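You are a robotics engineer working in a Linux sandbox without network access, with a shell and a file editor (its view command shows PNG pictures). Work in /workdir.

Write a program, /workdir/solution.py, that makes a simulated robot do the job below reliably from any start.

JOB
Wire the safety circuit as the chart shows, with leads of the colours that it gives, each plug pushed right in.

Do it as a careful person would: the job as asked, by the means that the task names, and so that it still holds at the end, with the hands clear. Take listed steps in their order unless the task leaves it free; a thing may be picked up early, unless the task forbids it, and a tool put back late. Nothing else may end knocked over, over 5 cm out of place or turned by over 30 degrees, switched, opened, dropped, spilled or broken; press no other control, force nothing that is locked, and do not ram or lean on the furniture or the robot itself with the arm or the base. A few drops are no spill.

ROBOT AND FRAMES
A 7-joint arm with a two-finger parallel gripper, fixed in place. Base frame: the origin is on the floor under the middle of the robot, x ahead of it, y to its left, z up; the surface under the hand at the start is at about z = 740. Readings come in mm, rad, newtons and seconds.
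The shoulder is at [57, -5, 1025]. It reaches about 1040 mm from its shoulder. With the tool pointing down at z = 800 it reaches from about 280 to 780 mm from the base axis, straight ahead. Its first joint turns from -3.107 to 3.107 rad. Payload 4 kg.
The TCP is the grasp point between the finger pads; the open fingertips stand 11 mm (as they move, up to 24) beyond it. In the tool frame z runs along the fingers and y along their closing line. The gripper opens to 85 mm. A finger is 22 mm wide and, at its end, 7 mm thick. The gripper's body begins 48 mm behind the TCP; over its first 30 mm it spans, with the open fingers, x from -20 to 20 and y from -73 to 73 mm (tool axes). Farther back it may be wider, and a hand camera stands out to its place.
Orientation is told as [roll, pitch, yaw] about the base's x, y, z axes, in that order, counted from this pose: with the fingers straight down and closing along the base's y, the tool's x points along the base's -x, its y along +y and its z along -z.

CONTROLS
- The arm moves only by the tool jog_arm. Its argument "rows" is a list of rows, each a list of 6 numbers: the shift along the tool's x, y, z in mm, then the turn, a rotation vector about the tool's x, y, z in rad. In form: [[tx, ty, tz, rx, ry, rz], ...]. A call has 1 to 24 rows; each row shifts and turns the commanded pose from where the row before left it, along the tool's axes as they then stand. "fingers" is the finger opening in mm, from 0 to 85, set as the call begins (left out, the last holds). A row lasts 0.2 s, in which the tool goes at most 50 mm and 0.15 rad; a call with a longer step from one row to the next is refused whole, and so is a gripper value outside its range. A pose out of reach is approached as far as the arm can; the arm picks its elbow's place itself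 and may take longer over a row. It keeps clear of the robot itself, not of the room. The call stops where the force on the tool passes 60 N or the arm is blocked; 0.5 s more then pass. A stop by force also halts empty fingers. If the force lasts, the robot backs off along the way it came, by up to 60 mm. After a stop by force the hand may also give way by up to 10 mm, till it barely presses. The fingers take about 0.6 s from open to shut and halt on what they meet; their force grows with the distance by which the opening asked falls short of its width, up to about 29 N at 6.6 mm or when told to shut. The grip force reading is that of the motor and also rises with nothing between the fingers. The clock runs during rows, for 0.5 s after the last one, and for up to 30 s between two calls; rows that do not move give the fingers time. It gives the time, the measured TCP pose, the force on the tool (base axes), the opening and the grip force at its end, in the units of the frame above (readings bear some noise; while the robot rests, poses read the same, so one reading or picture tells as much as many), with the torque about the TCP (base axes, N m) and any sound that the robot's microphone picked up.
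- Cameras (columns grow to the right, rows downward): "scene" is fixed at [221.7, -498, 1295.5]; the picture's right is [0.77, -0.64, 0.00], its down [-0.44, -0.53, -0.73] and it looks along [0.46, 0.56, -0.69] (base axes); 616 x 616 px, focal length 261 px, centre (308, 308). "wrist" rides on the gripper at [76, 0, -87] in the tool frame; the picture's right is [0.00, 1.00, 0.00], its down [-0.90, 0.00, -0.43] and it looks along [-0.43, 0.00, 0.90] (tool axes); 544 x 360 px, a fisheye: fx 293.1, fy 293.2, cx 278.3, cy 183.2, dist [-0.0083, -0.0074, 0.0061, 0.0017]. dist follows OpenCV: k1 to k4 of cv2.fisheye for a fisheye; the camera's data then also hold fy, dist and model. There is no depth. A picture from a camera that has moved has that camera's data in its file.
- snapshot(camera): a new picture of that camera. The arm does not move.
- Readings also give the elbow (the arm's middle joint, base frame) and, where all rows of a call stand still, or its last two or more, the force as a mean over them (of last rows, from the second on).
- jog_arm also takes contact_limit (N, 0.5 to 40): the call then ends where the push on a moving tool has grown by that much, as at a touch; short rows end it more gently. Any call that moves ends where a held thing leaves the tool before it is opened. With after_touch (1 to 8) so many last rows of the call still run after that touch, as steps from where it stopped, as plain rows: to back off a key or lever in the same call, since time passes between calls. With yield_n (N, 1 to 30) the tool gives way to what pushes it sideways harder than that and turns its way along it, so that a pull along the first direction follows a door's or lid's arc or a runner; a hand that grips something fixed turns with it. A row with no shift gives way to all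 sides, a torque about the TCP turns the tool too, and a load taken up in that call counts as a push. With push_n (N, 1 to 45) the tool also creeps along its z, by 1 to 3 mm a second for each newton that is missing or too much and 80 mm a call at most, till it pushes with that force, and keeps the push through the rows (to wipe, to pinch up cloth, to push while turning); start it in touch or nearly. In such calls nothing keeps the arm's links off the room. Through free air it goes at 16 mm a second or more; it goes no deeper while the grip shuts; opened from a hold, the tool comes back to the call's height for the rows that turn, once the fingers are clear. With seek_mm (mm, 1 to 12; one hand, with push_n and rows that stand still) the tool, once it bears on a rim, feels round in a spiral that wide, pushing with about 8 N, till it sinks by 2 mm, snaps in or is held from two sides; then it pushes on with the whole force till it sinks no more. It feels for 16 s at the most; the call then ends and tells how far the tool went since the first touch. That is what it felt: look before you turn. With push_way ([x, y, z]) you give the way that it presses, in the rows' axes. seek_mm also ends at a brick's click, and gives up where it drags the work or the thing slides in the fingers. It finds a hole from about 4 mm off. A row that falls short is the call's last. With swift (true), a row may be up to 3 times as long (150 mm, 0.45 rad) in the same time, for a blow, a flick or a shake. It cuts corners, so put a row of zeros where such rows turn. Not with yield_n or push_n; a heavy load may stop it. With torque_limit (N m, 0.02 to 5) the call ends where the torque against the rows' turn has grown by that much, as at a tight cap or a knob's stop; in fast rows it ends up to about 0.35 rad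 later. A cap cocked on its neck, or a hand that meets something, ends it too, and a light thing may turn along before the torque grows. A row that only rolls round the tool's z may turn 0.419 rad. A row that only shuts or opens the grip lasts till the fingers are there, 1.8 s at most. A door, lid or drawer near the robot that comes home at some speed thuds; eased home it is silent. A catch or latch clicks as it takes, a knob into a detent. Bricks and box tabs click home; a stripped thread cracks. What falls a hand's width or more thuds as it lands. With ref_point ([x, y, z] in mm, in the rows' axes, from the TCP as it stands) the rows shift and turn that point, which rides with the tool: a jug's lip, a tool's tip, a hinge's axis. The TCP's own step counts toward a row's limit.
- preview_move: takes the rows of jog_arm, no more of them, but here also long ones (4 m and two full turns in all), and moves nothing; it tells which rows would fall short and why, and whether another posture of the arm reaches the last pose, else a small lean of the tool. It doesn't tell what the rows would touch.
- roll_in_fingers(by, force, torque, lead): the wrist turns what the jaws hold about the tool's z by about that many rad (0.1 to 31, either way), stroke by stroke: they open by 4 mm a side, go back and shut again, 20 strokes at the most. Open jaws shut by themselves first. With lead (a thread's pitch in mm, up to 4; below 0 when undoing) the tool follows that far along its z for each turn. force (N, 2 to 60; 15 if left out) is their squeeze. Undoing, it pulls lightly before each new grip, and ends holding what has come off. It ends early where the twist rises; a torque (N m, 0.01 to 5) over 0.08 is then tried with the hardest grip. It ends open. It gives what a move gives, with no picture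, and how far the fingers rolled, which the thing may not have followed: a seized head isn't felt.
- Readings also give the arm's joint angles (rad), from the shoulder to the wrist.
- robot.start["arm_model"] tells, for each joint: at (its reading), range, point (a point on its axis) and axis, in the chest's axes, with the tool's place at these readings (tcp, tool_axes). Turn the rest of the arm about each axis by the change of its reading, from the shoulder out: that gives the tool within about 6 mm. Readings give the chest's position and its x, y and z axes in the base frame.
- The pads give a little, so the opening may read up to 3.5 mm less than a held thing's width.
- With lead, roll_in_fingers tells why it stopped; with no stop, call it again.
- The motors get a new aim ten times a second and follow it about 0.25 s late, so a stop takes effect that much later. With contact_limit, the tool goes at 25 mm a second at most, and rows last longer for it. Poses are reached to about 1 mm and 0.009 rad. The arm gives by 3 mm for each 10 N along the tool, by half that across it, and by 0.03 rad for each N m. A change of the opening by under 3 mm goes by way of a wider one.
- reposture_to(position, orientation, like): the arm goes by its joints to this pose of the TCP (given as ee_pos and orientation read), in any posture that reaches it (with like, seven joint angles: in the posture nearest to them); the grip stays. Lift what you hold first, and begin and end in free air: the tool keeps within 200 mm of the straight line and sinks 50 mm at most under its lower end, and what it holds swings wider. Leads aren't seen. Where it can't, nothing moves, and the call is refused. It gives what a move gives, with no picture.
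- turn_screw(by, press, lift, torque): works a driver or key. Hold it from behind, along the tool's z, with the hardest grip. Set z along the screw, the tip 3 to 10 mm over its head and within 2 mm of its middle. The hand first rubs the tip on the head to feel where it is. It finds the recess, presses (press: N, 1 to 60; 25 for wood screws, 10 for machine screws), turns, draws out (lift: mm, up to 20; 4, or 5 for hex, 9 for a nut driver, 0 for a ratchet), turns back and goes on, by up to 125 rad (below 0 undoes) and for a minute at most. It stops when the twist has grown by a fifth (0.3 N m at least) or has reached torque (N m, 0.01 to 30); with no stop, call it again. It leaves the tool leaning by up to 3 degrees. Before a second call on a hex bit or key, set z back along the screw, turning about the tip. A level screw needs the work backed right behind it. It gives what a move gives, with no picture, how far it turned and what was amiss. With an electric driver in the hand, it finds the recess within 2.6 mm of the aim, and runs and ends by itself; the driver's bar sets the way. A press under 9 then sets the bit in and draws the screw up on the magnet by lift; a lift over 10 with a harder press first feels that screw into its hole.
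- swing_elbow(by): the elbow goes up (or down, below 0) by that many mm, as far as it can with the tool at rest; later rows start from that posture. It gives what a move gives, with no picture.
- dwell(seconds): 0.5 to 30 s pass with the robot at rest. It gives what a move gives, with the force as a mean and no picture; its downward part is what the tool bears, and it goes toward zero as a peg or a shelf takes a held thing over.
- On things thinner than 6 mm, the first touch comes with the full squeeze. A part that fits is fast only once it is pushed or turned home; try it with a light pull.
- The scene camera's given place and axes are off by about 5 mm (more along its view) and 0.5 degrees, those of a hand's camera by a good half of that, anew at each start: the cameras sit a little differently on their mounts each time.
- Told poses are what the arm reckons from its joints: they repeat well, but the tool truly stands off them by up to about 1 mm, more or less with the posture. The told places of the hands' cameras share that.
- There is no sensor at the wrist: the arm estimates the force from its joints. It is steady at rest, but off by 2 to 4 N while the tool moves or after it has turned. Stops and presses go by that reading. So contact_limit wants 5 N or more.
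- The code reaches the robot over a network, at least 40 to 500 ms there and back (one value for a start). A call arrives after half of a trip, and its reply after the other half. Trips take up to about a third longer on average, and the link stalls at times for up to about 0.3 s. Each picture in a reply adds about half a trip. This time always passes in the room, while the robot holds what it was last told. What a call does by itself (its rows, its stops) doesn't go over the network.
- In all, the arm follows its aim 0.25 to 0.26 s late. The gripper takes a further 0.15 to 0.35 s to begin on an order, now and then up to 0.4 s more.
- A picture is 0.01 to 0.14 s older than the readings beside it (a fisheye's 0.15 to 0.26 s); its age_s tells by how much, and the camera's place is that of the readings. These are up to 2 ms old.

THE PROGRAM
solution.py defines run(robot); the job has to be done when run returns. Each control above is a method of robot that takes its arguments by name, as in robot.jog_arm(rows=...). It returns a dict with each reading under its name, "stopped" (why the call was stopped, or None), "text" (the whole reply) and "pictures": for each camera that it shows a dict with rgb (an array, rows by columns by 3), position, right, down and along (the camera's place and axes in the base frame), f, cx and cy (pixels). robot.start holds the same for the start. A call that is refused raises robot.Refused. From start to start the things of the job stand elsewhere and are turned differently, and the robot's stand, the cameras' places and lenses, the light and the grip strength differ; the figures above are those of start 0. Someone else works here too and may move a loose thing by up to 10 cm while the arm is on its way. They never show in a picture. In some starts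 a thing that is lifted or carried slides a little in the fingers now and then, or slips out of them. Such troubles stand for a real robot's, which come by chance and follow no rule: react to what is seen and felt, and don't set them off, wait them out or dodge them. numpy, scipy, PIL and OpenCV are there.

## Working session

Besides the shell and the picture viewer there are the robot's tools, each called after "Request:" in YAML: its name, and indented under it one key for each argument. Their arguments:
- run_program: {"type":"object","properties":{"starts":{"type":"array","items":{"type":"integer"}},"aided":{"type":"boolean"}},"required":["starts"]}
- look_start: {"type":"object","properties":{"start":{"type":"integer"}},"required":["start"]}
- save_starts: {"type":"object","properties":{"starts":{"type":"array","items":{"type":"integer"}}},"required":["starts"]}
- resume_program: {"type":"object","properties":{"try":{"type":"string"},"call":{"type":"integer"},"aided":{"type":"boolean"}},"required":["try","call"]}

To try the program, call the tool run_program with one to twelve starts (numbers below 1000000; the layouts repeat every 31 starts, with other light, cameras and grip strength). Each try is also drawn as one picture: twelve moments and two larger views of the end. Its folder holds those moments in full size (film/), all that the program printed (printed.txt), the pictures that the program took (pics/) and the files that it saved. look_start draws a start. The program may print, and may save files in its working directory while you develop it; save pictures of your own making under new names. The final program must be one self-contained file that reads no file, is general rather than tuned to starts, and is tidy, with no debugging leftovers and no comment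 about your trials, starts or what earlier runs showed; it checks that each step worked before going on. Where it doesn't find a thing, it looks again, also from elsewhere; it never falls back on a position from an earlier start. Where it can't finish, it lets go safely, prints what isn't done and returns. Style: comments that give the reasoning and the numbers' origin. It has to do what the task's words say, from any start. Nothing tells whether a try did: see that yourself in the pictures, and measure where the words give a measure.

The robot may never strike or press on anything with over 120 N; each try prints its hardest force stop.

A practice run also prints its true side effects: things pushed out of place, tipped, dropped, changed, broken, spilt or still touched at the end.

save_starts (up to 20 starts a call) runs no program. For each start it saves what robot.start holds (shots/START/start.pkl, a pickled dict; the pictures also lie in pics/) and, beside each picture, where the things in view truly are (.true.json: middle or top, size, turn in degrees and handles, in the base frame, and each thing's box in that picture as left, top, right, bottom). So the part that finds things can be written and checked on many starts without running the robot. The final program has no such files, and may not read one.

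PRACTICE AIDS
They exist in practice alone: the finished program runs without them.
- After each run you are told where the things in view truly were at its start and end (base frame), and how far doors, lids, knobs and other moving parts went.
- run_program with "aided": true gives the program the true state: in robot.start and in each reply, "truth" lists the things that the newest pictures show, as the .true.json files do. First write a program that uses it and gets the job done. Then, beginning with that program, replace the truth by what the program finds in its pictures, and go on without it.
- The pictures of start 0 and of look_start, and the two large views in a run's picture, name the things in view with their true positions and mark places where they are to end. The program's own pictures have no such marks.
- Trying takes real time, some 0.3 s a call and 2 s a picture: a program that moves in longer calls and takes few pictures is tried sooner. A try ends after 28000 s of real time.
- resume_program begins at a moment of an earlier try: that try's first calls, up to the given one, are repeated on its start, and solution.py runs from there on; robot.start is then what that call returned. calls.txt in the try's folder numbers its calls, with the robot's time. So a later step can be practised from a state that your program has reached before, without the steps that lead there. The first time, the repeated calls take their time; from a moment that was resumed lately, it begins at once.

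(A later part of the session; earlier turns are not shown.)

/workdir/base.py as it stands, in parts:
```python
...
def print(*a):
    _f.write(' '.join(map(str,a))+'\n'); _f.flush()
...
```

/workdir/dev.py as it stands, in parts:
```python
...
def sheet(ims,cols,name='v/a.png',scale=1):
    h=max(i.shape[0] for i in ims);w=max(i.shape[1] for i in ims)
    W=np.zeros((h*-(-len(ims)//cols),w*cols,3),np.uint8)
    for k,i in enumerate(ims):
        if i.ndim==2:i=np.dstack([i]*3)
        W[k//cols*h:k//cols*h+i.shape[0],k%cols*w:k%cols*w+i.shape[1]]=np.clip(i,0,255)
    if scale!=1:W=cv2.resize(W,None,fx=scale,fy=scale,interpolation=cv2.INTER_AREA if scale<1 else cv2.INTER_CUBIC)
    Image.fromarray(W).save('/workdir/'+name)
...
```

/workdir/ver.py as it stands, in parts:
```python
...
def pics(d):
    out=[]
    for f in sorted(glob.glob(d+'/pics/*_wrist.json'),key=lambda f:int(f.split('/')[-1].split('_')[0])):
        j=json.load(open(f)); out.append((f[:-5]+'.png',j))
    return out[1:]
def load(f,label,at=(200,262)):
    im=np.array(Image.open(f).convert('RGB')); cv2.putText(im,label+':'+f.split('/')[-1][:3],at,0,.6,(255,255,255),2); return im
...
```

```bash
cd /workdir && cat ver.py | head -80 && python ver.py 038
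```

```text
# python ver.py PREFIX : sheets of the charts (v/charts.png), the green pairing (v/green.png), final inspections (v/fin.png)
from dev import *
def pics(d):
    out=[]
    for f in sorted(glob.glob(d+'/pics/*_wrist.json'),key=lambda f:int(f.split('/')[-1].split('_')[0])):
        j=json.load(open(f)); out.append((f[:-5]+'.png',j))
    return out[1:]
def load(f,label,at=(200,262)):
    im=np.array(Image.open(f).convert('RGB')); cv2.putText(im,label+':'+f.split('/')[-1][:3],at,0,.6,(255,255,255),2); return im
if __name__=='__main__':
    D=sorted(glob.glob('runs/'+sys.argv[1]+'*'),key=lambda d:int(d.split('start')[1]))
    charts=[];green=[];fin=[]
    for d in D:
        P=pics(d); s=d.split('start')[1]
        c=[(f,j) for f,j in P if j['position'][2]>1100 and j['along'][0]>0.3]
        y0=c[0][1]['position'][1]
        charts.append(load(c[0][0],s)[20:270,110:450])
        g=[(f,j) for f,j in P[8:] if j['position'][2]>1040 and j['position'][1]-y0<-175]
        green.append(load(g[-2][0],s)[:290,80:470])
        fin+= [load(f,s,(200,200))[40:210,190:370] for f,j in P[-4:]]
    sheet(charts,4,'v/charts.png');sheet(green,4,'v/green.png');sheet(fin,8,'v/fin.png')
```

View /workdir/v/charts.png

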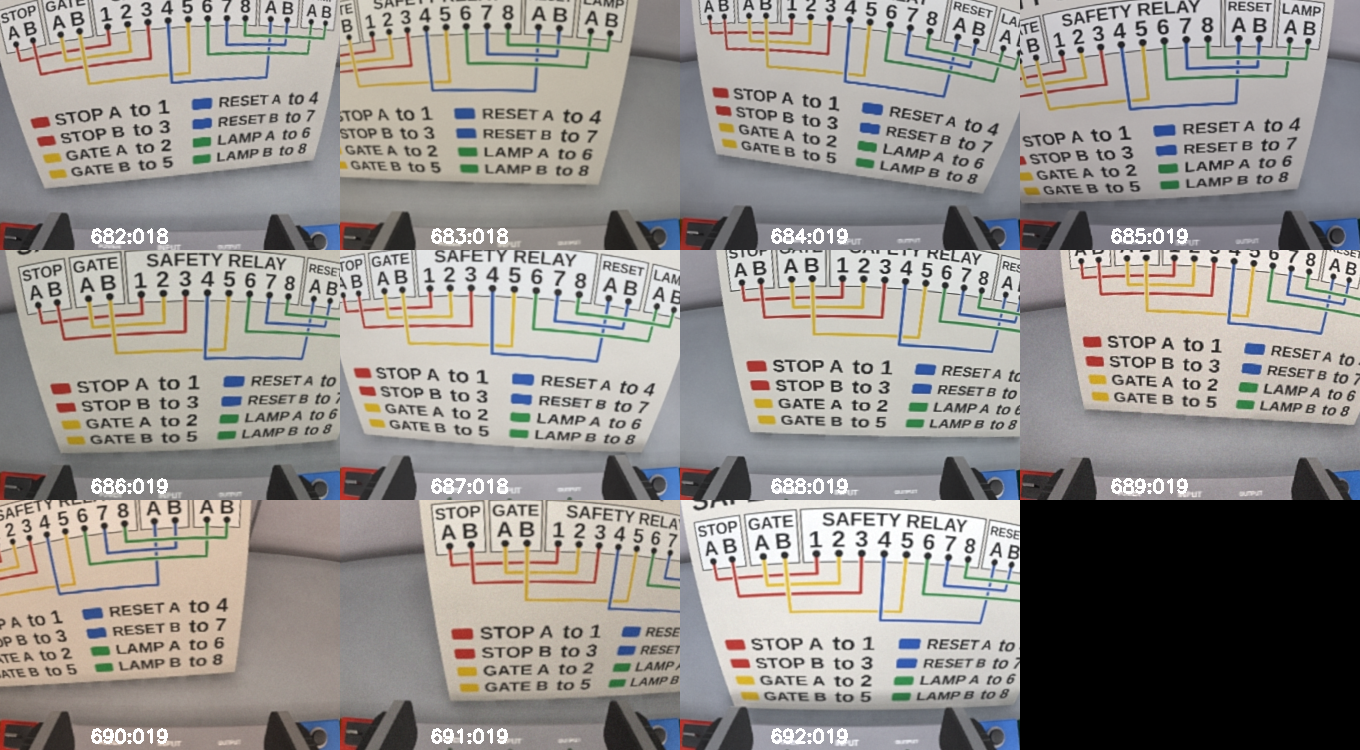

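View /workdir/v/green.png

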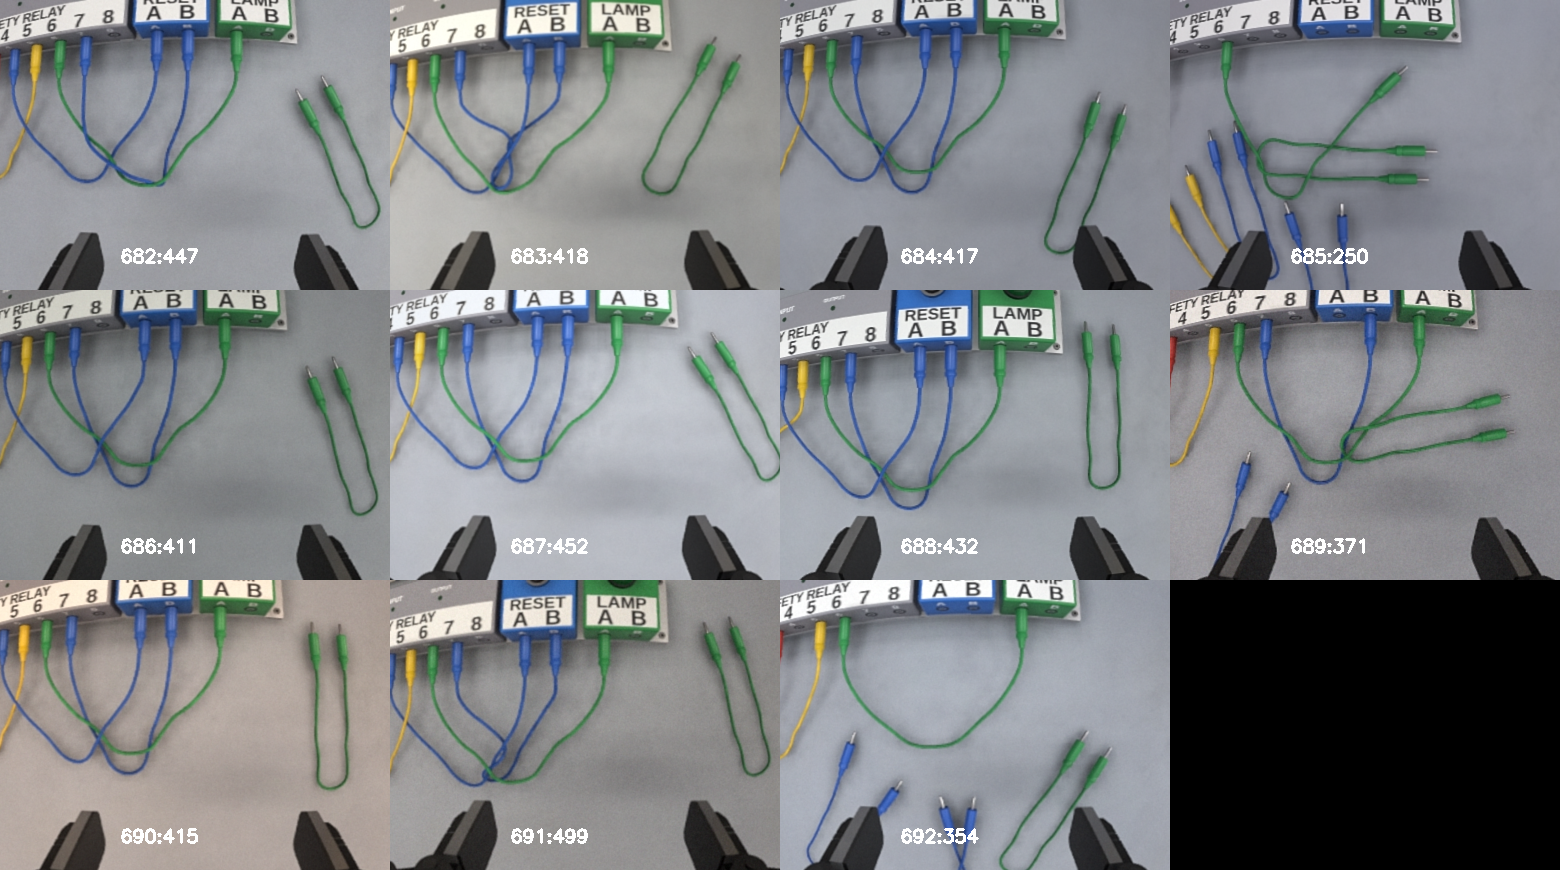

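View /workdir/v/fin.png

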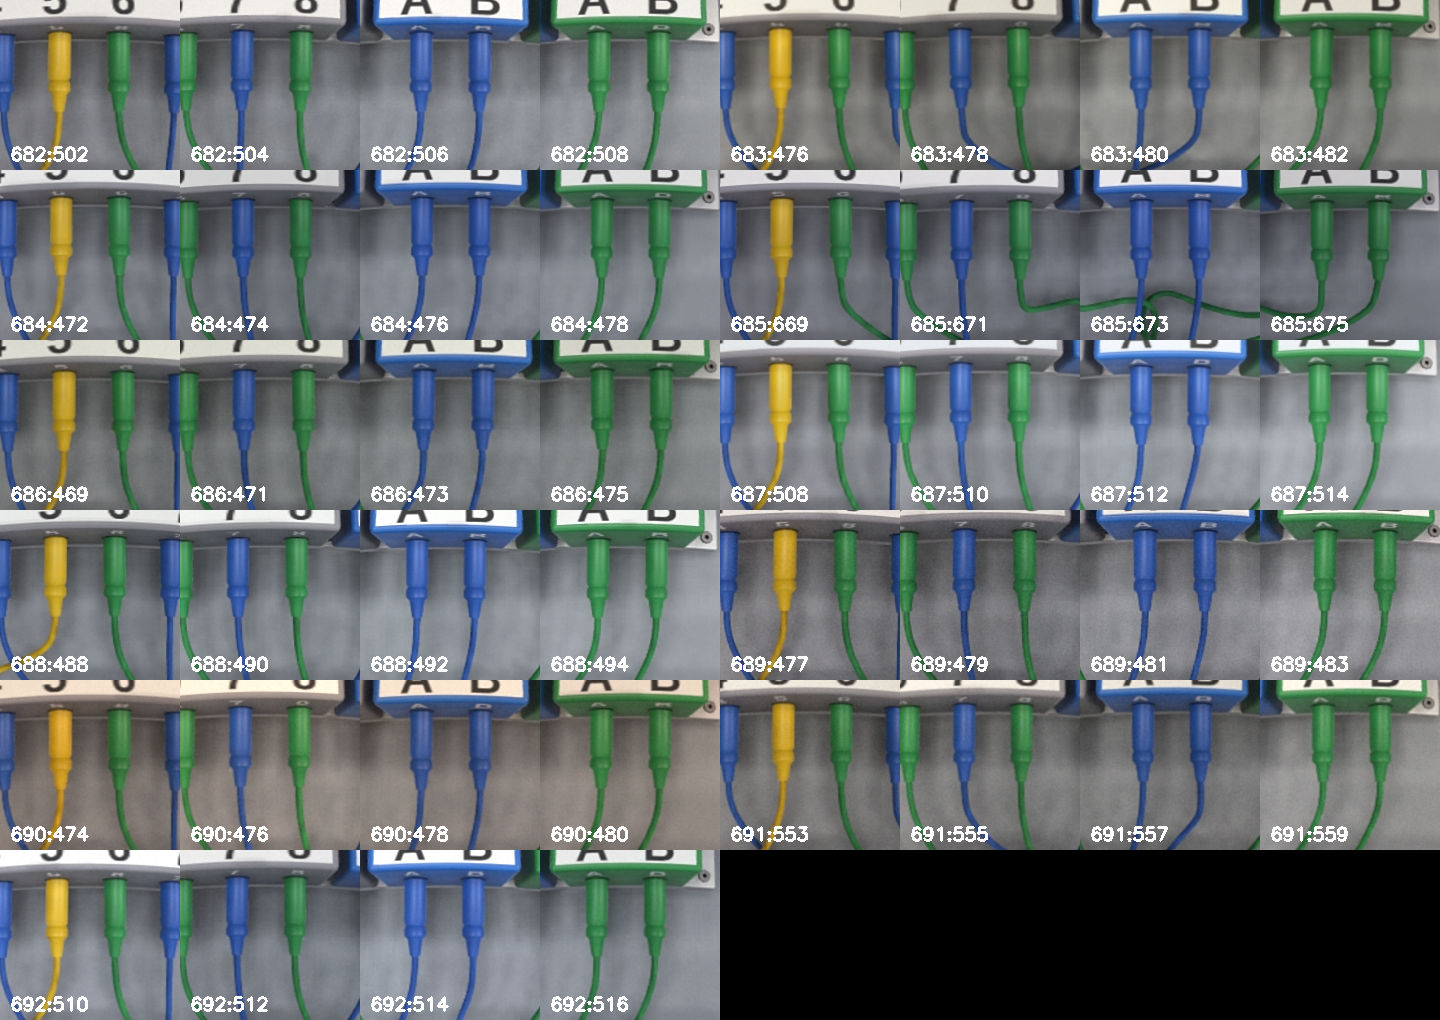

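```bash
cd /workdir && python - <<'E'
from ver import *
d='runs/038_start685'
P=pics(d)
sel=[(f,j) for f,j in P if int(f.split('/')[-1][:3])>=245 and j['position'][2]>960]
print([(f.split('/')[-1][:3],[round(v) for v in j['position']]) for f,j in sel])
sheet([load(f,'685') for f,j in sel[:12]],3,'v/g685.png')
E
```

```text
[('250', [529, -266, 1090]), ('252', [561, -160, 1129]), ('255', [481, -260, 1129]), ('279', [530, -210, 1089]), ('284', [619, -319, 966]), ('305', [530, -208, 1088]), ('332', [603, 181, 1089]), ('379', [604, 182, 1090]), ('381', [664, 180, 965]), ('424', [532, 64, 1089]), ('478', [531, 62, 1089]), ('518', [530, 45, 1089]), ('562', [418, -153, 1089]), ('588', [528, -155, 1089]), ('612', [530, -135, 1089]), ('636', [530, -135, 1090])]
```

View /workdir/v/g685.png

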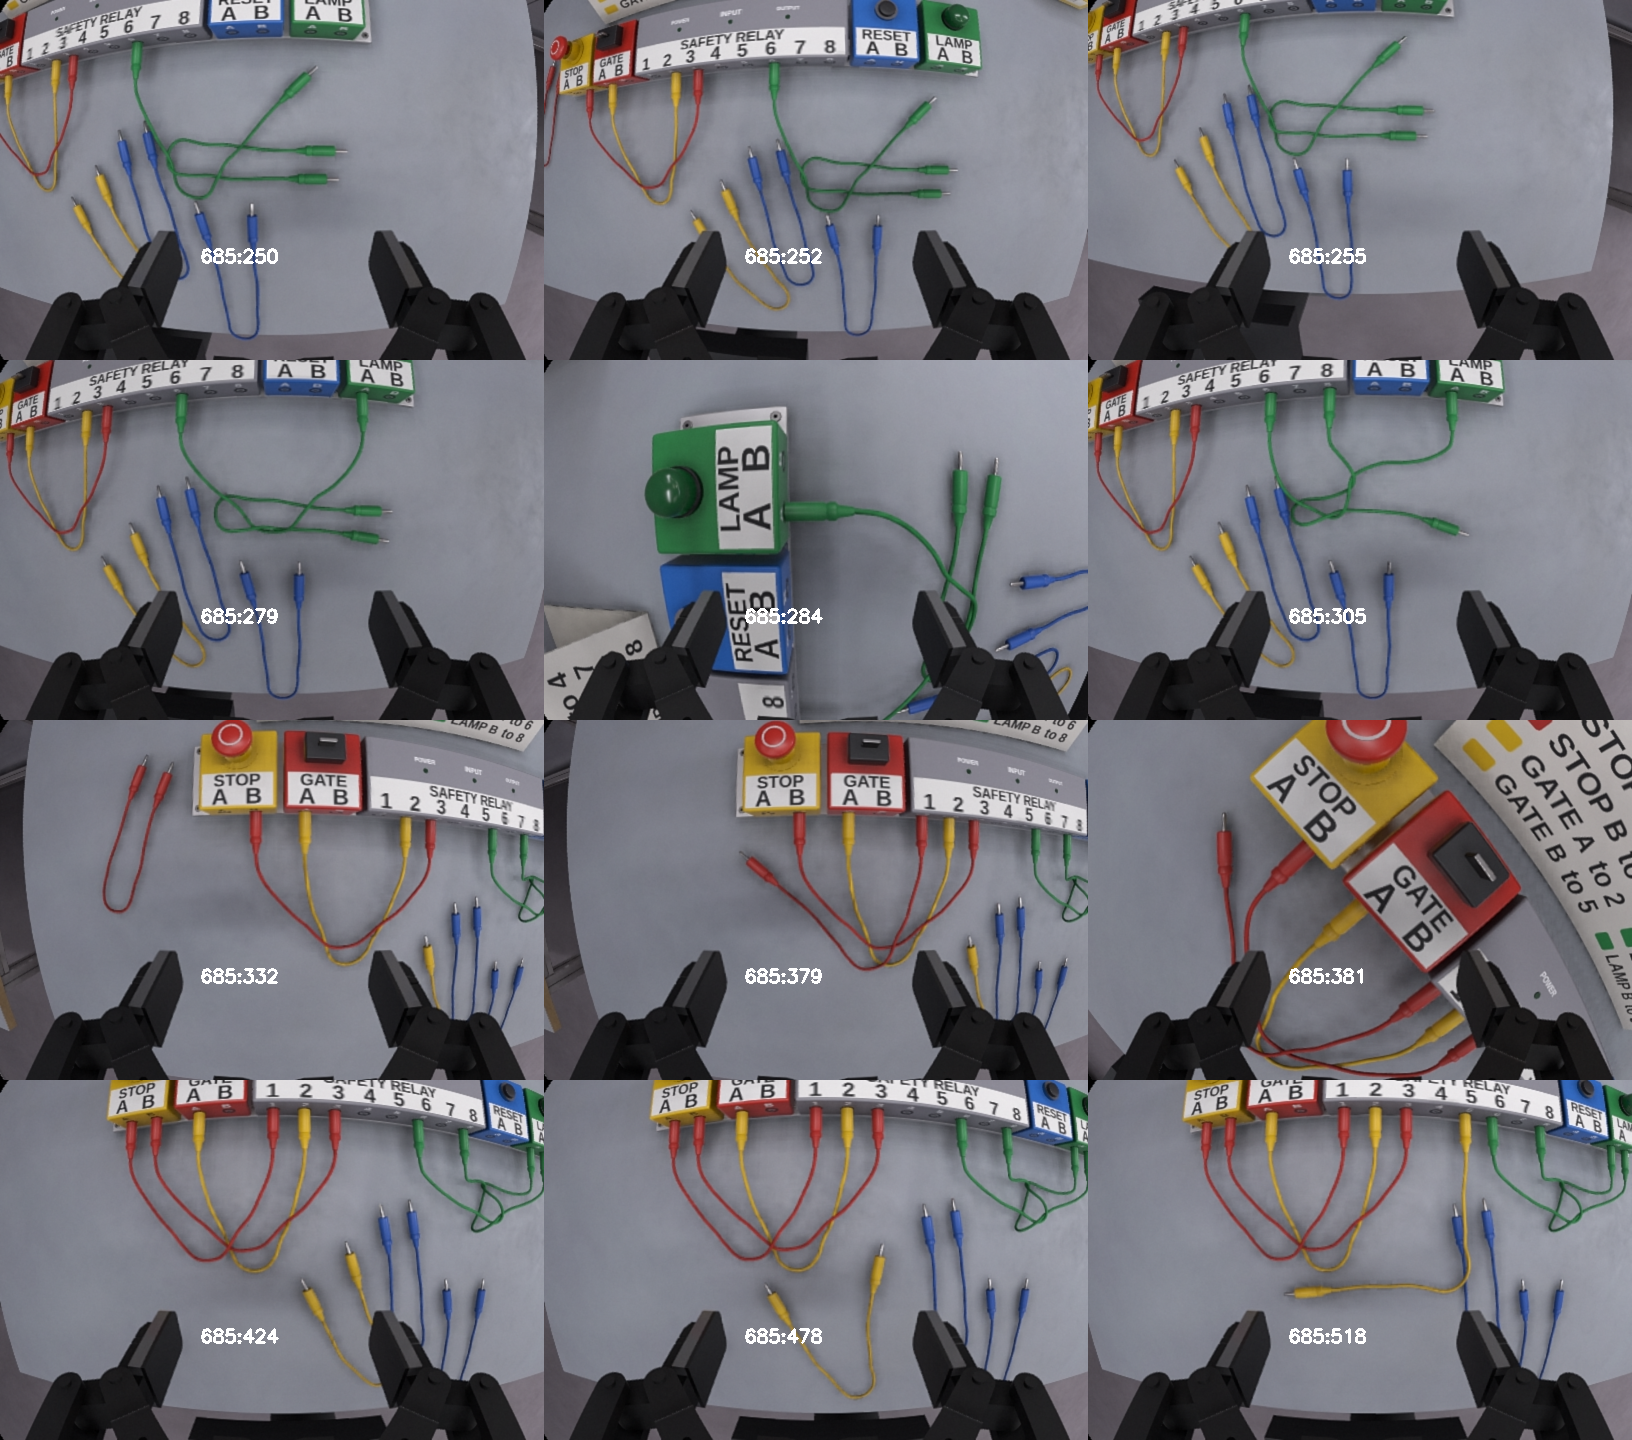

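Request:
run_program:
  starts: [693,694,695,696,697,698,699,700,701,702]

```text
start 693: the program ran to its end; ended at 917 s after 443 calls; force stops 0; side effects: none; picture: runs/039_start693/film.png
truly, at the start (base frame, mm): red lead middle [554.0, 370.0, 743.0]; red plug middle [656.0, 317.0, 746.0], turned -128.0 degrees; red plug middle [631.0, 286.0, 746.0], turned -128.0 degrees; red lead middle [523.0, 212.0, 743.0]; red plug middle [637.0, 218.0, 746.0], turned -97.0 degrees; red plug middle [632.0, 179.0, 746.0], turned -97.0 degrees; yellow lead middle [477.0, 119.0, 743.0]; yellow plug middle [589.0, 139.0, 746.0], turned -90.0 degrees; yellow plug middle [589.0, 99.0, 746.0], turned -90.0 degrees; yellow lead middle [474.0, -74.0, 743.0]; yellow plug middle [575.0, -20.0, 746.0], turned -73.0 degrees; yellow plug middle [588.0, -58.0, 747.0], turned -74.0 degrees; blue lead middle [519.0, -96.0, 744.0]; blue plug middle [637.0, -113.0, 746.0], turned -108.0 degrees; blue plug middle [615.0, -151.0, 746.0], turned -104.0 degrees; blue lead middle [509.0, -215.0, 743.0]
truly, at the end (base frame, mm): red lead middle [577.0, 153.0, 761.0]; red plug middle [680.0, 239.0, 774.0], turned -90.0 degrees; red plug middle [680.0, 69.0, 774.0], turned -90.0 degrees; red lead middle [583.0, 102.0, 763.0]; red plug middle [680.0, 205.0, 774.0], turned -90.0 degrees; red plug middle [680.0, 1.0, 774.0], turned -90.0 degrees; yellow lead middle [572.0, 92.0, 758.0]; yellow plug middle [680.0, 152.0, 774.0], turned -90.0 degrees; yellow plug middle [680.0, 35.0, 774.0], turned -90.0 degrees; yellow lead middle [580.0, 26.0, 758.0]; yellow plug middle [680.0, 118.0, 774.0], turned -90.0 degrees; yellow plug middle [680.0, -67.0, 774.0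], turned -90.0 degrees; blue lead middle [579.0, -125.0, 760.0]; blue plug middle [680.0, -33.0, 774.0], turned -90.0 degrees; blue plug middle [680.0, -218.0, 774.0], turned -90.0 degrees; blue lead middle [572.0, -192.0, 759.0]
All wires are made, and each plug was seen to be right in.

start 694: the program ran to its end; ended at 961 s after 451 calls; force stops 0; side effects: none; picture: runs/039_start694/film.png
truly, at the start (base frame, mm): red lead middle [422.0, 550.0, 743.0]; red plug middle [536.0, 549.0, 746.0], turned -101.0 degrees; red plug middle [529.0, 509.0, 746.0], turned -101.0 degrees; red lead middle [460.0, 383.0, 743.0]; red plug middle [572.0, 404.0, 746.0], turned -89.0 degrees; red plug middle [572.0, 364.0, 746.0], turned -89.0 degrees; yellow lead middle [430.0, 296.0, 743.0]; yellow plug middle [541.0, 326.0, 746.0], turned -85.0 degrees; yellow plug middle [544.0, 286.0, 746.0], turned -85.0 degrees; yellow lead middle [431.0, 183.0, 743.0]; yellow plug middle [542.0, 212.0, 746.0], turned -86.0 degrees; yellow plug middle [545.0, 172.0, 746.0], turned -86.0 degrees; blue lead middle [428.0, 97.0, 743.0]; blue plug middle [540.0, 125.0, 746.0], turned -86.0 degrees; blue plug middle [543.0, 85.0, 746.0], turned -86.0 degrees; blue lead middle [402.0, -9.0, 743.0]
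truly, at the end (base frame, mm): red lead middle [582.0, 368.0, 776.0]; red plug middle [630.0, 439.0, 774.0], turned -90.0 degrees; red plug middle [630.0, 269.0, 774.0], turned -90.0 degrees; red lead middle [533.0, 301.0, 764.0]; red plug middle [630.0, 405.0, 774.0], turned -90.0 degrees; red plug middle [630.0, 201.0, 774.0], turned -90.0 degrees; yellow lead middle [522.0, 292.0, 757.0]; yellow plug middle [630.0, 352.0, 774.0], turned -90.0 degrees; yellow plug middle [630.0, 235.0, 774.0], turned -90.0 degrees; yellow lead middle [530.0, 226.0, 759.0]; yellow plug middle [630.0, 318.0, 774.0], turned -90.0 degrees; yellow plug middle [630.0, 133.0, 774.0], turned -90.0 degrees; blue lead middle [529.0, 74.0, 761.0]; blue plug middle [630.0, 167.0, 774.0], turned -90.0 degrees; blue plug middle [630.0, -18.0, 774.0], turned -90.0 degrees; blue lead middle [522.0, 9.0, 757.0]
All wires are made, and each plug was seen to be right in.

start 695: the program ran to its end; ended at 823 s after 444 calls; force stops 0; side effects: none; picture: runs/039_start695/film.png
truly, at the start (base frame, mm): red lead middle [558.0, 398.0, 743.0]; red plug middle [668.0, 367.0, 746.0], turned -116.0 degrees; red plug middle [651.0, 331.0, 746.0], turned -116.0 degrees; red lead middle [483.0, 213.0, 743.0]; red plug middle [580.0, 273.0, 746.0], turned -69.0 degrees; red plug middle [594.0, 236.0, 746.0], turned -68.0 degrees; yellow lead middle [545.0, 116.0, 743.0]; yellow plug middle [644.0, 173.0, 746.0], turned -70.0 degrees; yellow plug middle [657.0, 136.0, 746.0], turned -70.0 degrees; yellow lead middle [514.0, 25.0, 743.0]; yellow plug middle [626.0, 51.0, 746.0], turned -87.0 degrees; yellow plug middle [628.0, 11.0, 746.0], turned -87.0 degrees; blue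 lead middle [581.0, -56.0, 743.0]; blue plug middle [695.0, -41.0, 746.0], turned -92.0 degrees; blue plug middle [693.0, -81.0, 746.0], turned -92.0 degrees; blue lead middle [539.0, -183.0, 743.0]
truly, at the end (base frame, mm): red lead middle [627.0, 203.0, 762.0]; red plug middle [730.0, 289.0, 774.0], turned -90.0 degrees; red plug middle [730.0, 120.0, 774.0], turned -91.0 degrees; red lead middle [633.0, 152.0, 763.0]; red plug middle [730.0, 255.0, 774.0], turned -90.0 degrees; red plug middle [730.0, 51.0, 774.0], turned -90.0 degrees; yellow lead middle [622.0, 143.0, 758.0]; yellow plug middle [730.0, 202.0, 774.0], turned -90.0 degrees; yellow plug middle [730.0, 85.0, 774.0], turned -90.0 degrees; yellow lead middle [629.0, 78.0, 762.0]; yellow plug middle [730.0, 168.0, 774.0], turned -90.0 degrees; yellow plug middle [730.0, -17.0, 774.0], turned -90.0 degrees; blue lead middle [629.0, -75.0, 759.0]; blue plug middle [730.0, 17.0, 774.0], turned -90.0 degrees; blue plug middle [731.0, -168.0, 774.0], turned -90.0 degrees; blue lead middle [622.0, -142.0, 760.0]
All wires are made, and each plug was seen to be right in.

start 696: the program ran to its end; ended at 859 s after 455 calls; force stops 0; side effects: none; picture: runs/039_start696/film.png
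truly, at the start (base frame, mm): red lead middle [441.0, 411.0, 743.0]; red plug middle [554.0, 428.0, 746.0], turned -92.0 degrees; red plug middle [553.0, 388.0, 746.0], turned -92.0 degrees; red lead middle [401.0, 349.0, 743.0]; red plug middle [514.0, 329.0, 746.0], turned -110.0 degrees; red plug middle [500.0, 292.0, 746.0], turned -110.0 degrees; yellow lead middle [430.0, 241.0, 743.0]; yellow plug middle [544.0, 242.0, 746.0], turned -100.0 degrees; yellow plug middle [537.0, 202.0, 746.0], turned -100.0 degrees; yellow lead middle [420.0, 38.0, 744.0]; yellow plug middle [532.0, 72.0, 746.0], turned -82.0 degrees; yellow plug middle [531.0, 39.0, 746.0], turned -81.0 degrees; blue lead middle [428.0, -14.0, 744.0]; blue plug middle [541.0, -8.0, 746.0], turned -97.0 degrees; blue plug middle [539.0, -49.0, 746.0], turned -96.0 degrees; blue lead middle [441.0, -121.0, 743.0]
truly, at the end (base frame, mm): red lead middle [527.0, 253.0, 761.0]; red plug middle [630.0, 339.0, 774.0], turned -90.0 degrees; red plug middle [630.0, 169.0, 774.0], turned -90.0 degrees; red lead middle [533.0, 202.0, 763.0]; red plug middle [630.0, 305.0, 774.0], turned -90.0 degrees; red plug middle [630.0, 101.0, 774.0], turned -90.0 degrees; yellow lead middle [522.0, 193.0, 758.0]; yellow plug middle [630.0, 252.0, 774.0], turned -90.0 degrees; yellow plug middle [630.0, 135.0, 774.0], turned -90.0 degrees; yellow lead middle [530.0, 125.0, 759.0]; yellow plug middle [630.0, 218.0, 774.0], turned -90.0 degrees; yellow plug middle [630.0, 33.0, 774.0], turned -90.0 degrees; blue lead middle [530.0, -23.0, 758.0]; blue plug middle [630.0, 67.0, 774.0], turned -90.0 degrees; blue plug middle [630.0, -118.0, 774.0], turned -90.0 degrees; blue lead middle [522.0, -96.0, 759.0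]
All wires are made, and each plug was seen to be right in.

start 697: the program ran to its end; ended at 888 s after 476 calls; force stops 0; side effects: none; picture: runs/039_start697/film.png
truly, at the start (base frame, mm): red lead middle [352.0, 401.0, 743.0]; red plug middle [459.0, 359.0, 746.0], turned -121.0 degrees; red plug middle [438.0, 325.0, 746.0], turned -121.0 degrees; red lead middle [405.0, 282.0, 743.0]; red plug middle [517.0, 305.0, 746.0], turned -89.0 degrees; red plug middle [518.0, 265.0, 746.0], turned -89.0 degrees; yellow lead middle [373.0, 131.0, 743.0]; yellow plug middle [474.0, 184.0, 746.0], turned -73.0 degrees; yellow plug middle [486.0, 146.0, 746.0], turned -73.0 degrees; yellow lead middle [435.0, -6.0, 743.0]; yellow plug middle [548.0, 25.0, 746.0], turned -84.0 degrees; yellow plug middle [546.0, -15.0, 746.0], turned -85.0 degrees; blue lead middle [369.0, -64.0, 743.0]; blue plug middle [479.0, -80.0, 746.0], turned -107.0 degrees; blue plug middle [478.0, -103.0, 746.0], turned -104.0 degrees; blue lead middle [384.0, -148.0, 743.0]
truly, at the end (base frame, mm): red lead middle [478.0, 202.0, 760.0]; red plug middle [580.0, 289.0, 774.0], turned -90.0 degrees; red plug middle [580.0, 119.0, 774.0], turned -90.0 degrees; red lead middle [484.0, 153.0, 759.0]; red plug middle [580.0, 255.0, 774.0], turned -90.0 degrees; red plug middle [580.0, 51.0, 774.0], turned -90.0 degrees; yellow lead middle [472.0, 143.0, 758.0]; yellow plug middle [580.0, 202.0, 774.0], turned -90.0 degrees; yellow plug middle [580.0, 85.0, 774.0], turned -90.0 degrees; yellow lead middle [479.0, 77.0, 761.0]; yellow plug middle [580.0, 168.0, 774.0], turned -90.0 degrees; yellow plug middle [580.0, -17.0, 774.0], turned -90.0 degrees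; blue lead middle [478.0, -76.0, 763.0]; blue plug middle [580.0, 17.0, 774.0], turned -90.0 degrees; blue plug middle [580.0, -168.0, 774.0], turned -90.0 degrees; blue lead middle [472.0, -142.0, 759.0]
With a blue lead, a finger came down on something.
All wires are made, and each plug was seen to be right in.

start 698: the program ran to its end; ended at 1367 s after 703 calls; force stops 0; side effects: none; picture: runs/039_start698/film.png
truly, at the start (base frame, mm): red lead middle [503.0, 417.0, 743.0]; red plug middle [617.0, 409.0, 746.0], turned -104.0 degrees; red plug middle [607.0, 371.0, 746.0], turned -104.0 degrees; red lead middle [453.0, 300.0, 743.0]; red plug middle [563.0, 328.0, 746.0], turned -86.0 degrees; red plug middle [566.0, 288.0, 746.0], turned -86.0 degrees; yellow lead middle [469.0, 199.0, 743.0]; yellow plug middle [580.0, 230.0, 746.0], turned -85.0 degrees; yellow plug middle [583.0, 190.0, 746.0], turned -85.0 degrees; yellow lead middle [477.0, 57.0, 744.0]; yellow plug middle [572.0, 118.0, 746.0], turned -64.0 degrees; yellow plug middle [577.0, 105.0, 746.0], turned -59.0 degrees; blue lead middle [506.0, 11.0, 744.0]; blue plug middle [624.0, 0.0, 746.0], turned -101.0 degrees; blue plug middle [606.0, -38.0, 746.0], turned -104.0 degrees; blue lead middle [447.0, -138.0, 743.0]
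truly, at the end (base frame, mm): red lead middle [577.0, 253.0, 761.0]; red plug middle [680.0, 339.0, 774.0], turned -90.0 degrees; red plug middle [680.0, 169.0, 774.0], turned -90.0 degrees; red lead middle [583.0, 203.0, 763.0]; red plug middle [680.0, 305.0, 774.0], turned -90.0 degrees; red plug middle [680.0, 101.0, 774.0], turned -90.0 degrees; yellow lead middle [572.0, 193.0, 758.0]; yellow plug middle [680.0, 252.0, 774.0], turned -90.0 degrees; yellow plug middle [680.0, 135.0, 774.0], turned -90.0 degrees; yellow lead middle [585.0, 124.0, 757.0]; yellow plug middle [680.0, 218.0, 774.0], turned -90.0 degrees; yellow plug middle [680.0, 34.0, 774.0], turned -90.0 degrees; blue lead middle [580.0, -27.0, 755.0]; blue plug middle [680.0, 67.0, 774.0], turned -90.0 degrees; blue plug middle [681.0, -118.0, 774.0], turned -90.0 degrees; blue lead middle [571.0, -91.0, 763.0]
With a yellow lead, a finger came down on something.
With a yellow lead, a finger came down on something.
With a yellow lead, a finger came down on something.
With a yellow lead, the hand did not get there.
With a yellow lead, the hand did not get there.
With a yellow lead, the hand was stopped on its way.
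With a yellow lead, the hand did not get there.
With a yellow lead, the hand was stopped on its way.
With a yellow lead, the hand was stopped on its way.
With a yellow lead, the hand did not get there.
With a yellow lead, the hand did not get there.
With a yellow lead, the plug slipped on the way.
All wires are made, and each plug was seen to be right in.

start 699: the program ran to its end; ended at 901 s after 452 calls; force stops 0; side effects: none; picture: runs/039_start699/film.png
truly, at the start (base frame, mm): red lead middle [449.0, 489.0, 743.0]; red plug middle [561.0, 465.0, 746.0], turned -112.0 degrees; red plug middle [546.0, 428.0, 746.0], turned -112.0 degrees; red lead middle [406.0, 294.0, 743.0]; red plug middle [512.0, 335.0, 746.0], turned -76.0 degrees; red plug middle [519.0, 299.0, 746.0], turned -82.0 degrees; yellow lead middle [381.0, 232.0, 744.0]; yellow plug middle [492.0, 227.0, 746.0], turned -102.0 degrees; yellow plug middle [490.0, 195.0, 746.0], turned -103.0 degrees; yellow lead middle [389.0, 126.0, 743.0]; yellow plug middle [502.0, 148.0, 746.0], turned -89.0 degrees; yellow plug middle [502.0, 108.0, 746.0], turned -89.0 degrees; blue lead middle [428.0, 26.0, 743.0]; blue plug middle [540.0, -1.0, 746.0], turned -114.0 degrees; blue plug middle [524.0, -38.0, 746.0], turned -114.0 degrees; blue lead middle [361.0, -128.0, 743.0]
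truly, at the end (base frame, mm): red lead middle [477.0, 253.0, 762.0]; red plug middle [580.0, 339.0, 774.0], turned -90.0 degrees; red plug middle [580.0, 169.0, 774.0], turned -90.0 degrees; red lead middle [483.0, 202.0, 763.0]; red plug middle [580.0, 305.0, 774.0], turned -90.0 degrees; red plug middle [580.0, 101.0, 774.0], turned -90.0 degrees; yellow lead middle [472.0, 192.0, 758.0]; yellow plug middle [580.0, 252.0, 774.0], turned -90.0 degrees; yellow plug middle [580.0, 135.0, 774.0], turned -90.0 degrees; yellow lead middle [479.0, 126.0, 764.0]; yellow plug middle [580.0, 218.0, 774.0], turned -90.0 degrees; yellow plug middle [580.0, 33.0, 774.0], turned -90.0 degrees; blue lead middle [478.0, -25.0, 766.0]; blue plug middle [580.0, 67.0, 774.0], turned -90.0 degrees; blue plug middle [580.0, -118.0, 774.0], turned -90.0 degrees; blue lead middle [473.0, -90.0, 757.0]
All wires are made, and each plug was seen to be right in.

start 700: the program ran to its end; ended at 811 s after 443 calls; force stops 0; side effects: none; picture: runs/039_start700/film.png
truly, at the start (base frame, mm): red lead middle [536.0, 488.0, 743.0]; red plug middle [648.0, 466.0, 746.0], turned -111.0 degrees; red plug middle [634.0, 429.0, 746.0], turned -111.0 degrees; red lead middle [433.0, 346.0, 743.0]; red plug middle [547.0, 352.0, 746.0], turned -97.0 degrees; red plug middle [542.0, 313.0, 746.0], turned -97.0 degrees; yellow lead middle [477.0, 199.0, 743.0]; yellow plug middle [588.0, 226.0, 746.0], turned -87.0 degrees; yellow plug middle [591.0, 186.0, 746.0], turned -87.0 degrees; yellow lead middle [481.0, 117.0, 743.0]; yellow plug middle [594.0, 100.0, 746.0], turned -109.0 degrees; yellow plug middle [581.0, 62.0, 746.0], turned -109.0 degrees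; blue lead middle [457.0, -39.0, 743.0]; blue plug middle [565.0, 1.0, 746.0], turned -80.0 degrees; blue plug middle [572.0, -38.0, 746.0], turned -80.0 degrees; blue lead middle [443.0, -131.0, 743.0]
truly, at the end (base frame, mm): red lead middle [527.0, 253.0, 761.0]; red plug middle [630.0, 339.0, 774.0], turned -90.0 degrees; red plug middle [630.0, 169.0, 774.0], turned -90.0 degrees; red lead middle [533.0, 202.0, 763.0]; red plug middle [630.0, 305.0, 774.0], turned -90.0 degrees; red plug middle [630.0, 101.0, 774.0], turned -90.0 degrees; yellow lead middle [522.0, 191.0, 757.0]; yellow plug middle [630.0, 252.0, 774.0], turned -90.0 degrees; yellow plug middle [630.0, 135.0, 774.0], turned -90.0 degrees; yellow lead middle [529.0, 126.0, 760.0]; yellow plug middle [630.0, 218.0, 774.0], turned -90.0 degrees; yellow plug middle [630.0, 33.0, 774.0], turned -90.0 degrees; blue lead middle [528.0, -24.0, 763.0]; blue plug middle [630.0, 67.0, 774.0], turned -90.0 degrees; blue plug middle [631.0, -118.0, 774.0], turned -90.0 degrees; blue lead middle [522.0, -92.0, 757.0]
All wires are made, and each plug was seen to be right in.

start 701: the program ran to its end; ended at 770 s after 434 calls; force stops 0; side effects: none; picture: runs/039_start701/film.png
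truly, at the start (base frame, mm): red lead middle [481.0, 497.0, 743.0]; red plug middle [594.0, 517.0, 746.0], turned -90.0 degrees; red plug middle [594.0, 477.0, 746.0], turned -90.0 degrees; red lead middle [340.0, 416.0, 743.0]; red plug middle [440.0, 361.0, 746.0], turned -129.0 degrees; red plug middle [415.0, 330.0, 746.0], turned -129.0 degrees; yellow lead middle [413.0, 234.0, 743.0]; yellow plug middle [522.0, 267.0, 746.0], turned -83.0 degrees; yellow plug middle [527.0, 227.0, 746.0], turned -83.0 degrees; yellow lead middle [345.0, 140.0, 743.0]; yellow plug middle [459.0, 155.0, 746.0], turned -93.0 degrees; yellow plug middle [457.0, 115.0, 746.0], turned -93.0 degrees; blue lead middle [430.0, 30.0, 743.0]; blue plug middle [536.0, 74.0, 746.0], turned -78.0 degrees; blue plug middle [545.0, 35.0, 746.0], turned -78.0 degrees; blue lead middle [390.0, -58.0, 743.0]
truly, at the end (base frame, mm): red lead middle [477.0, 303.0, 760.0]; red plug middle [580.0, 389.0, 774.0], turned -90.0 degrees; red plug middle [580.0, 219.0, 774.0], turned -90.0 degrees; red lead middle [482.0, 253.0, 762.0]; red plug middle [580.0, 355.0, 774.0], turned -90.0 degrees; red plug middle [580.0, 151.0, 774.0], turned -90.0 degrees; yellow lead middle [472.0, 243.0, 758.0]; yellow plug middle [580.0, 302.0, 774.0], turned -90.0 degrees; yellow plug middle [580.0, 185.0, 774.0], turned -90.0 degrees; yellow lead middle [479.0, 178.0, 762.0]; yellow plug middle [580.0, 268.0, 774.0], turned -90.0 degrees; yellow plug middle [580.0, 83.0, 774.0], turned -90.0 degrees; blue lead middle [478.0, 24.0, 763.0]; blue plug middle [580.0, 117.0, 774.0], turned -90.0 degrees; blue plug middle [580.0, -68.0, 774.0], turned -90.0 degrees; blue lead middle [472.0, -42.0, 757.0]
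All wires are made, and each plug was seen to be right in.

start 702: the program ran to its end; ended at 823 s after 445 calls; force stops 0; side effects: none; picture: runs/039_start702/film.png
truly, at the start (base frame, mm): red lead middle [382.0, 453.0, 743.0]; red plug middle [496.0, 467.0, 746.0], turned -93.0 degrees; red plug middle [493.0, 427.0, 746.0], turned -93.0 degrees; red lead middle [384.0, 292.0, 743.0]; red plug middle [479.0, 355.0, 746.0], turned -67.0 degrees; red plug middle [495.0, 319.0, 746.0], turned -67.0 degrees; yellow lead middle [482.0, 254.0, 743.0]; yellow plug middle [581.0, 313.0, 746.0], turned -70.0 degrees; yellow plug middle [595.0, 275.0, 746.0], turned -70.0 degrees; yellow lead middle [448.0, 127.0, 743.0]; yellow plug middle [531.0, 205.0, 746.0], turned -60.0 degrees; yellow plug middle [554.0, 171.0, 746.0], turned -58.0 degrees; blue lead middle [439.0, 123.0, 746.0]; blue plug middle [549.0, 96.0, 747.0], turned -113.0 degrees; blue plug middle [537.0, 60.0, 747.0], turned -116.0 degrees; blue lead middle [477.0, 2.0, 743.0]
truly, at the end (base frame, mm): red lead middle [528.0, 303.0, 759.0]; red plug middle [631.0, 389.0, 774.0], turned -90.0 degrees; red plug middle [630.0, 219.0, 774.0], turned -90.0 degrees; red lead middle [534.0, 253.0, 759.0]; red plug middle [630.0, 355.0, 774.0], turned -90.0 degrees; red plug middle [630.0, 151.0, 774.0], turned -90.0 degrees; yellow lead middle [522.0, 244.0, 760.0]; yellow plug middle [630.0, 302.0, 774.0], turned -90.0 degrees; yellow plug middle [630.0, 185.0, 774.0], turned -90.0 degrees; yellow lead middle [530.0, 177.0, 757.0]; yellow plug middle [630.0, 268.0, 774.0], turned -90.0 degrees; yellow plug middle [630.0, 83.0, 774.0], turned -91.0 degrees; blue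 lead middle [529.0, 23.0, 760.0]; blue plug middle [630.0, 117.0, 774.0], turned -90.0 degrees; blue plug middle [630.0, -68.0, 774.0], turned -90.0 degrees; blue lead middle [522.0, -49.0, 759.0]
All wires are made, and each plug was seen to be right in.
```

```bash
cd /workdir && python ver.py 039
```

```text
(no output)
```

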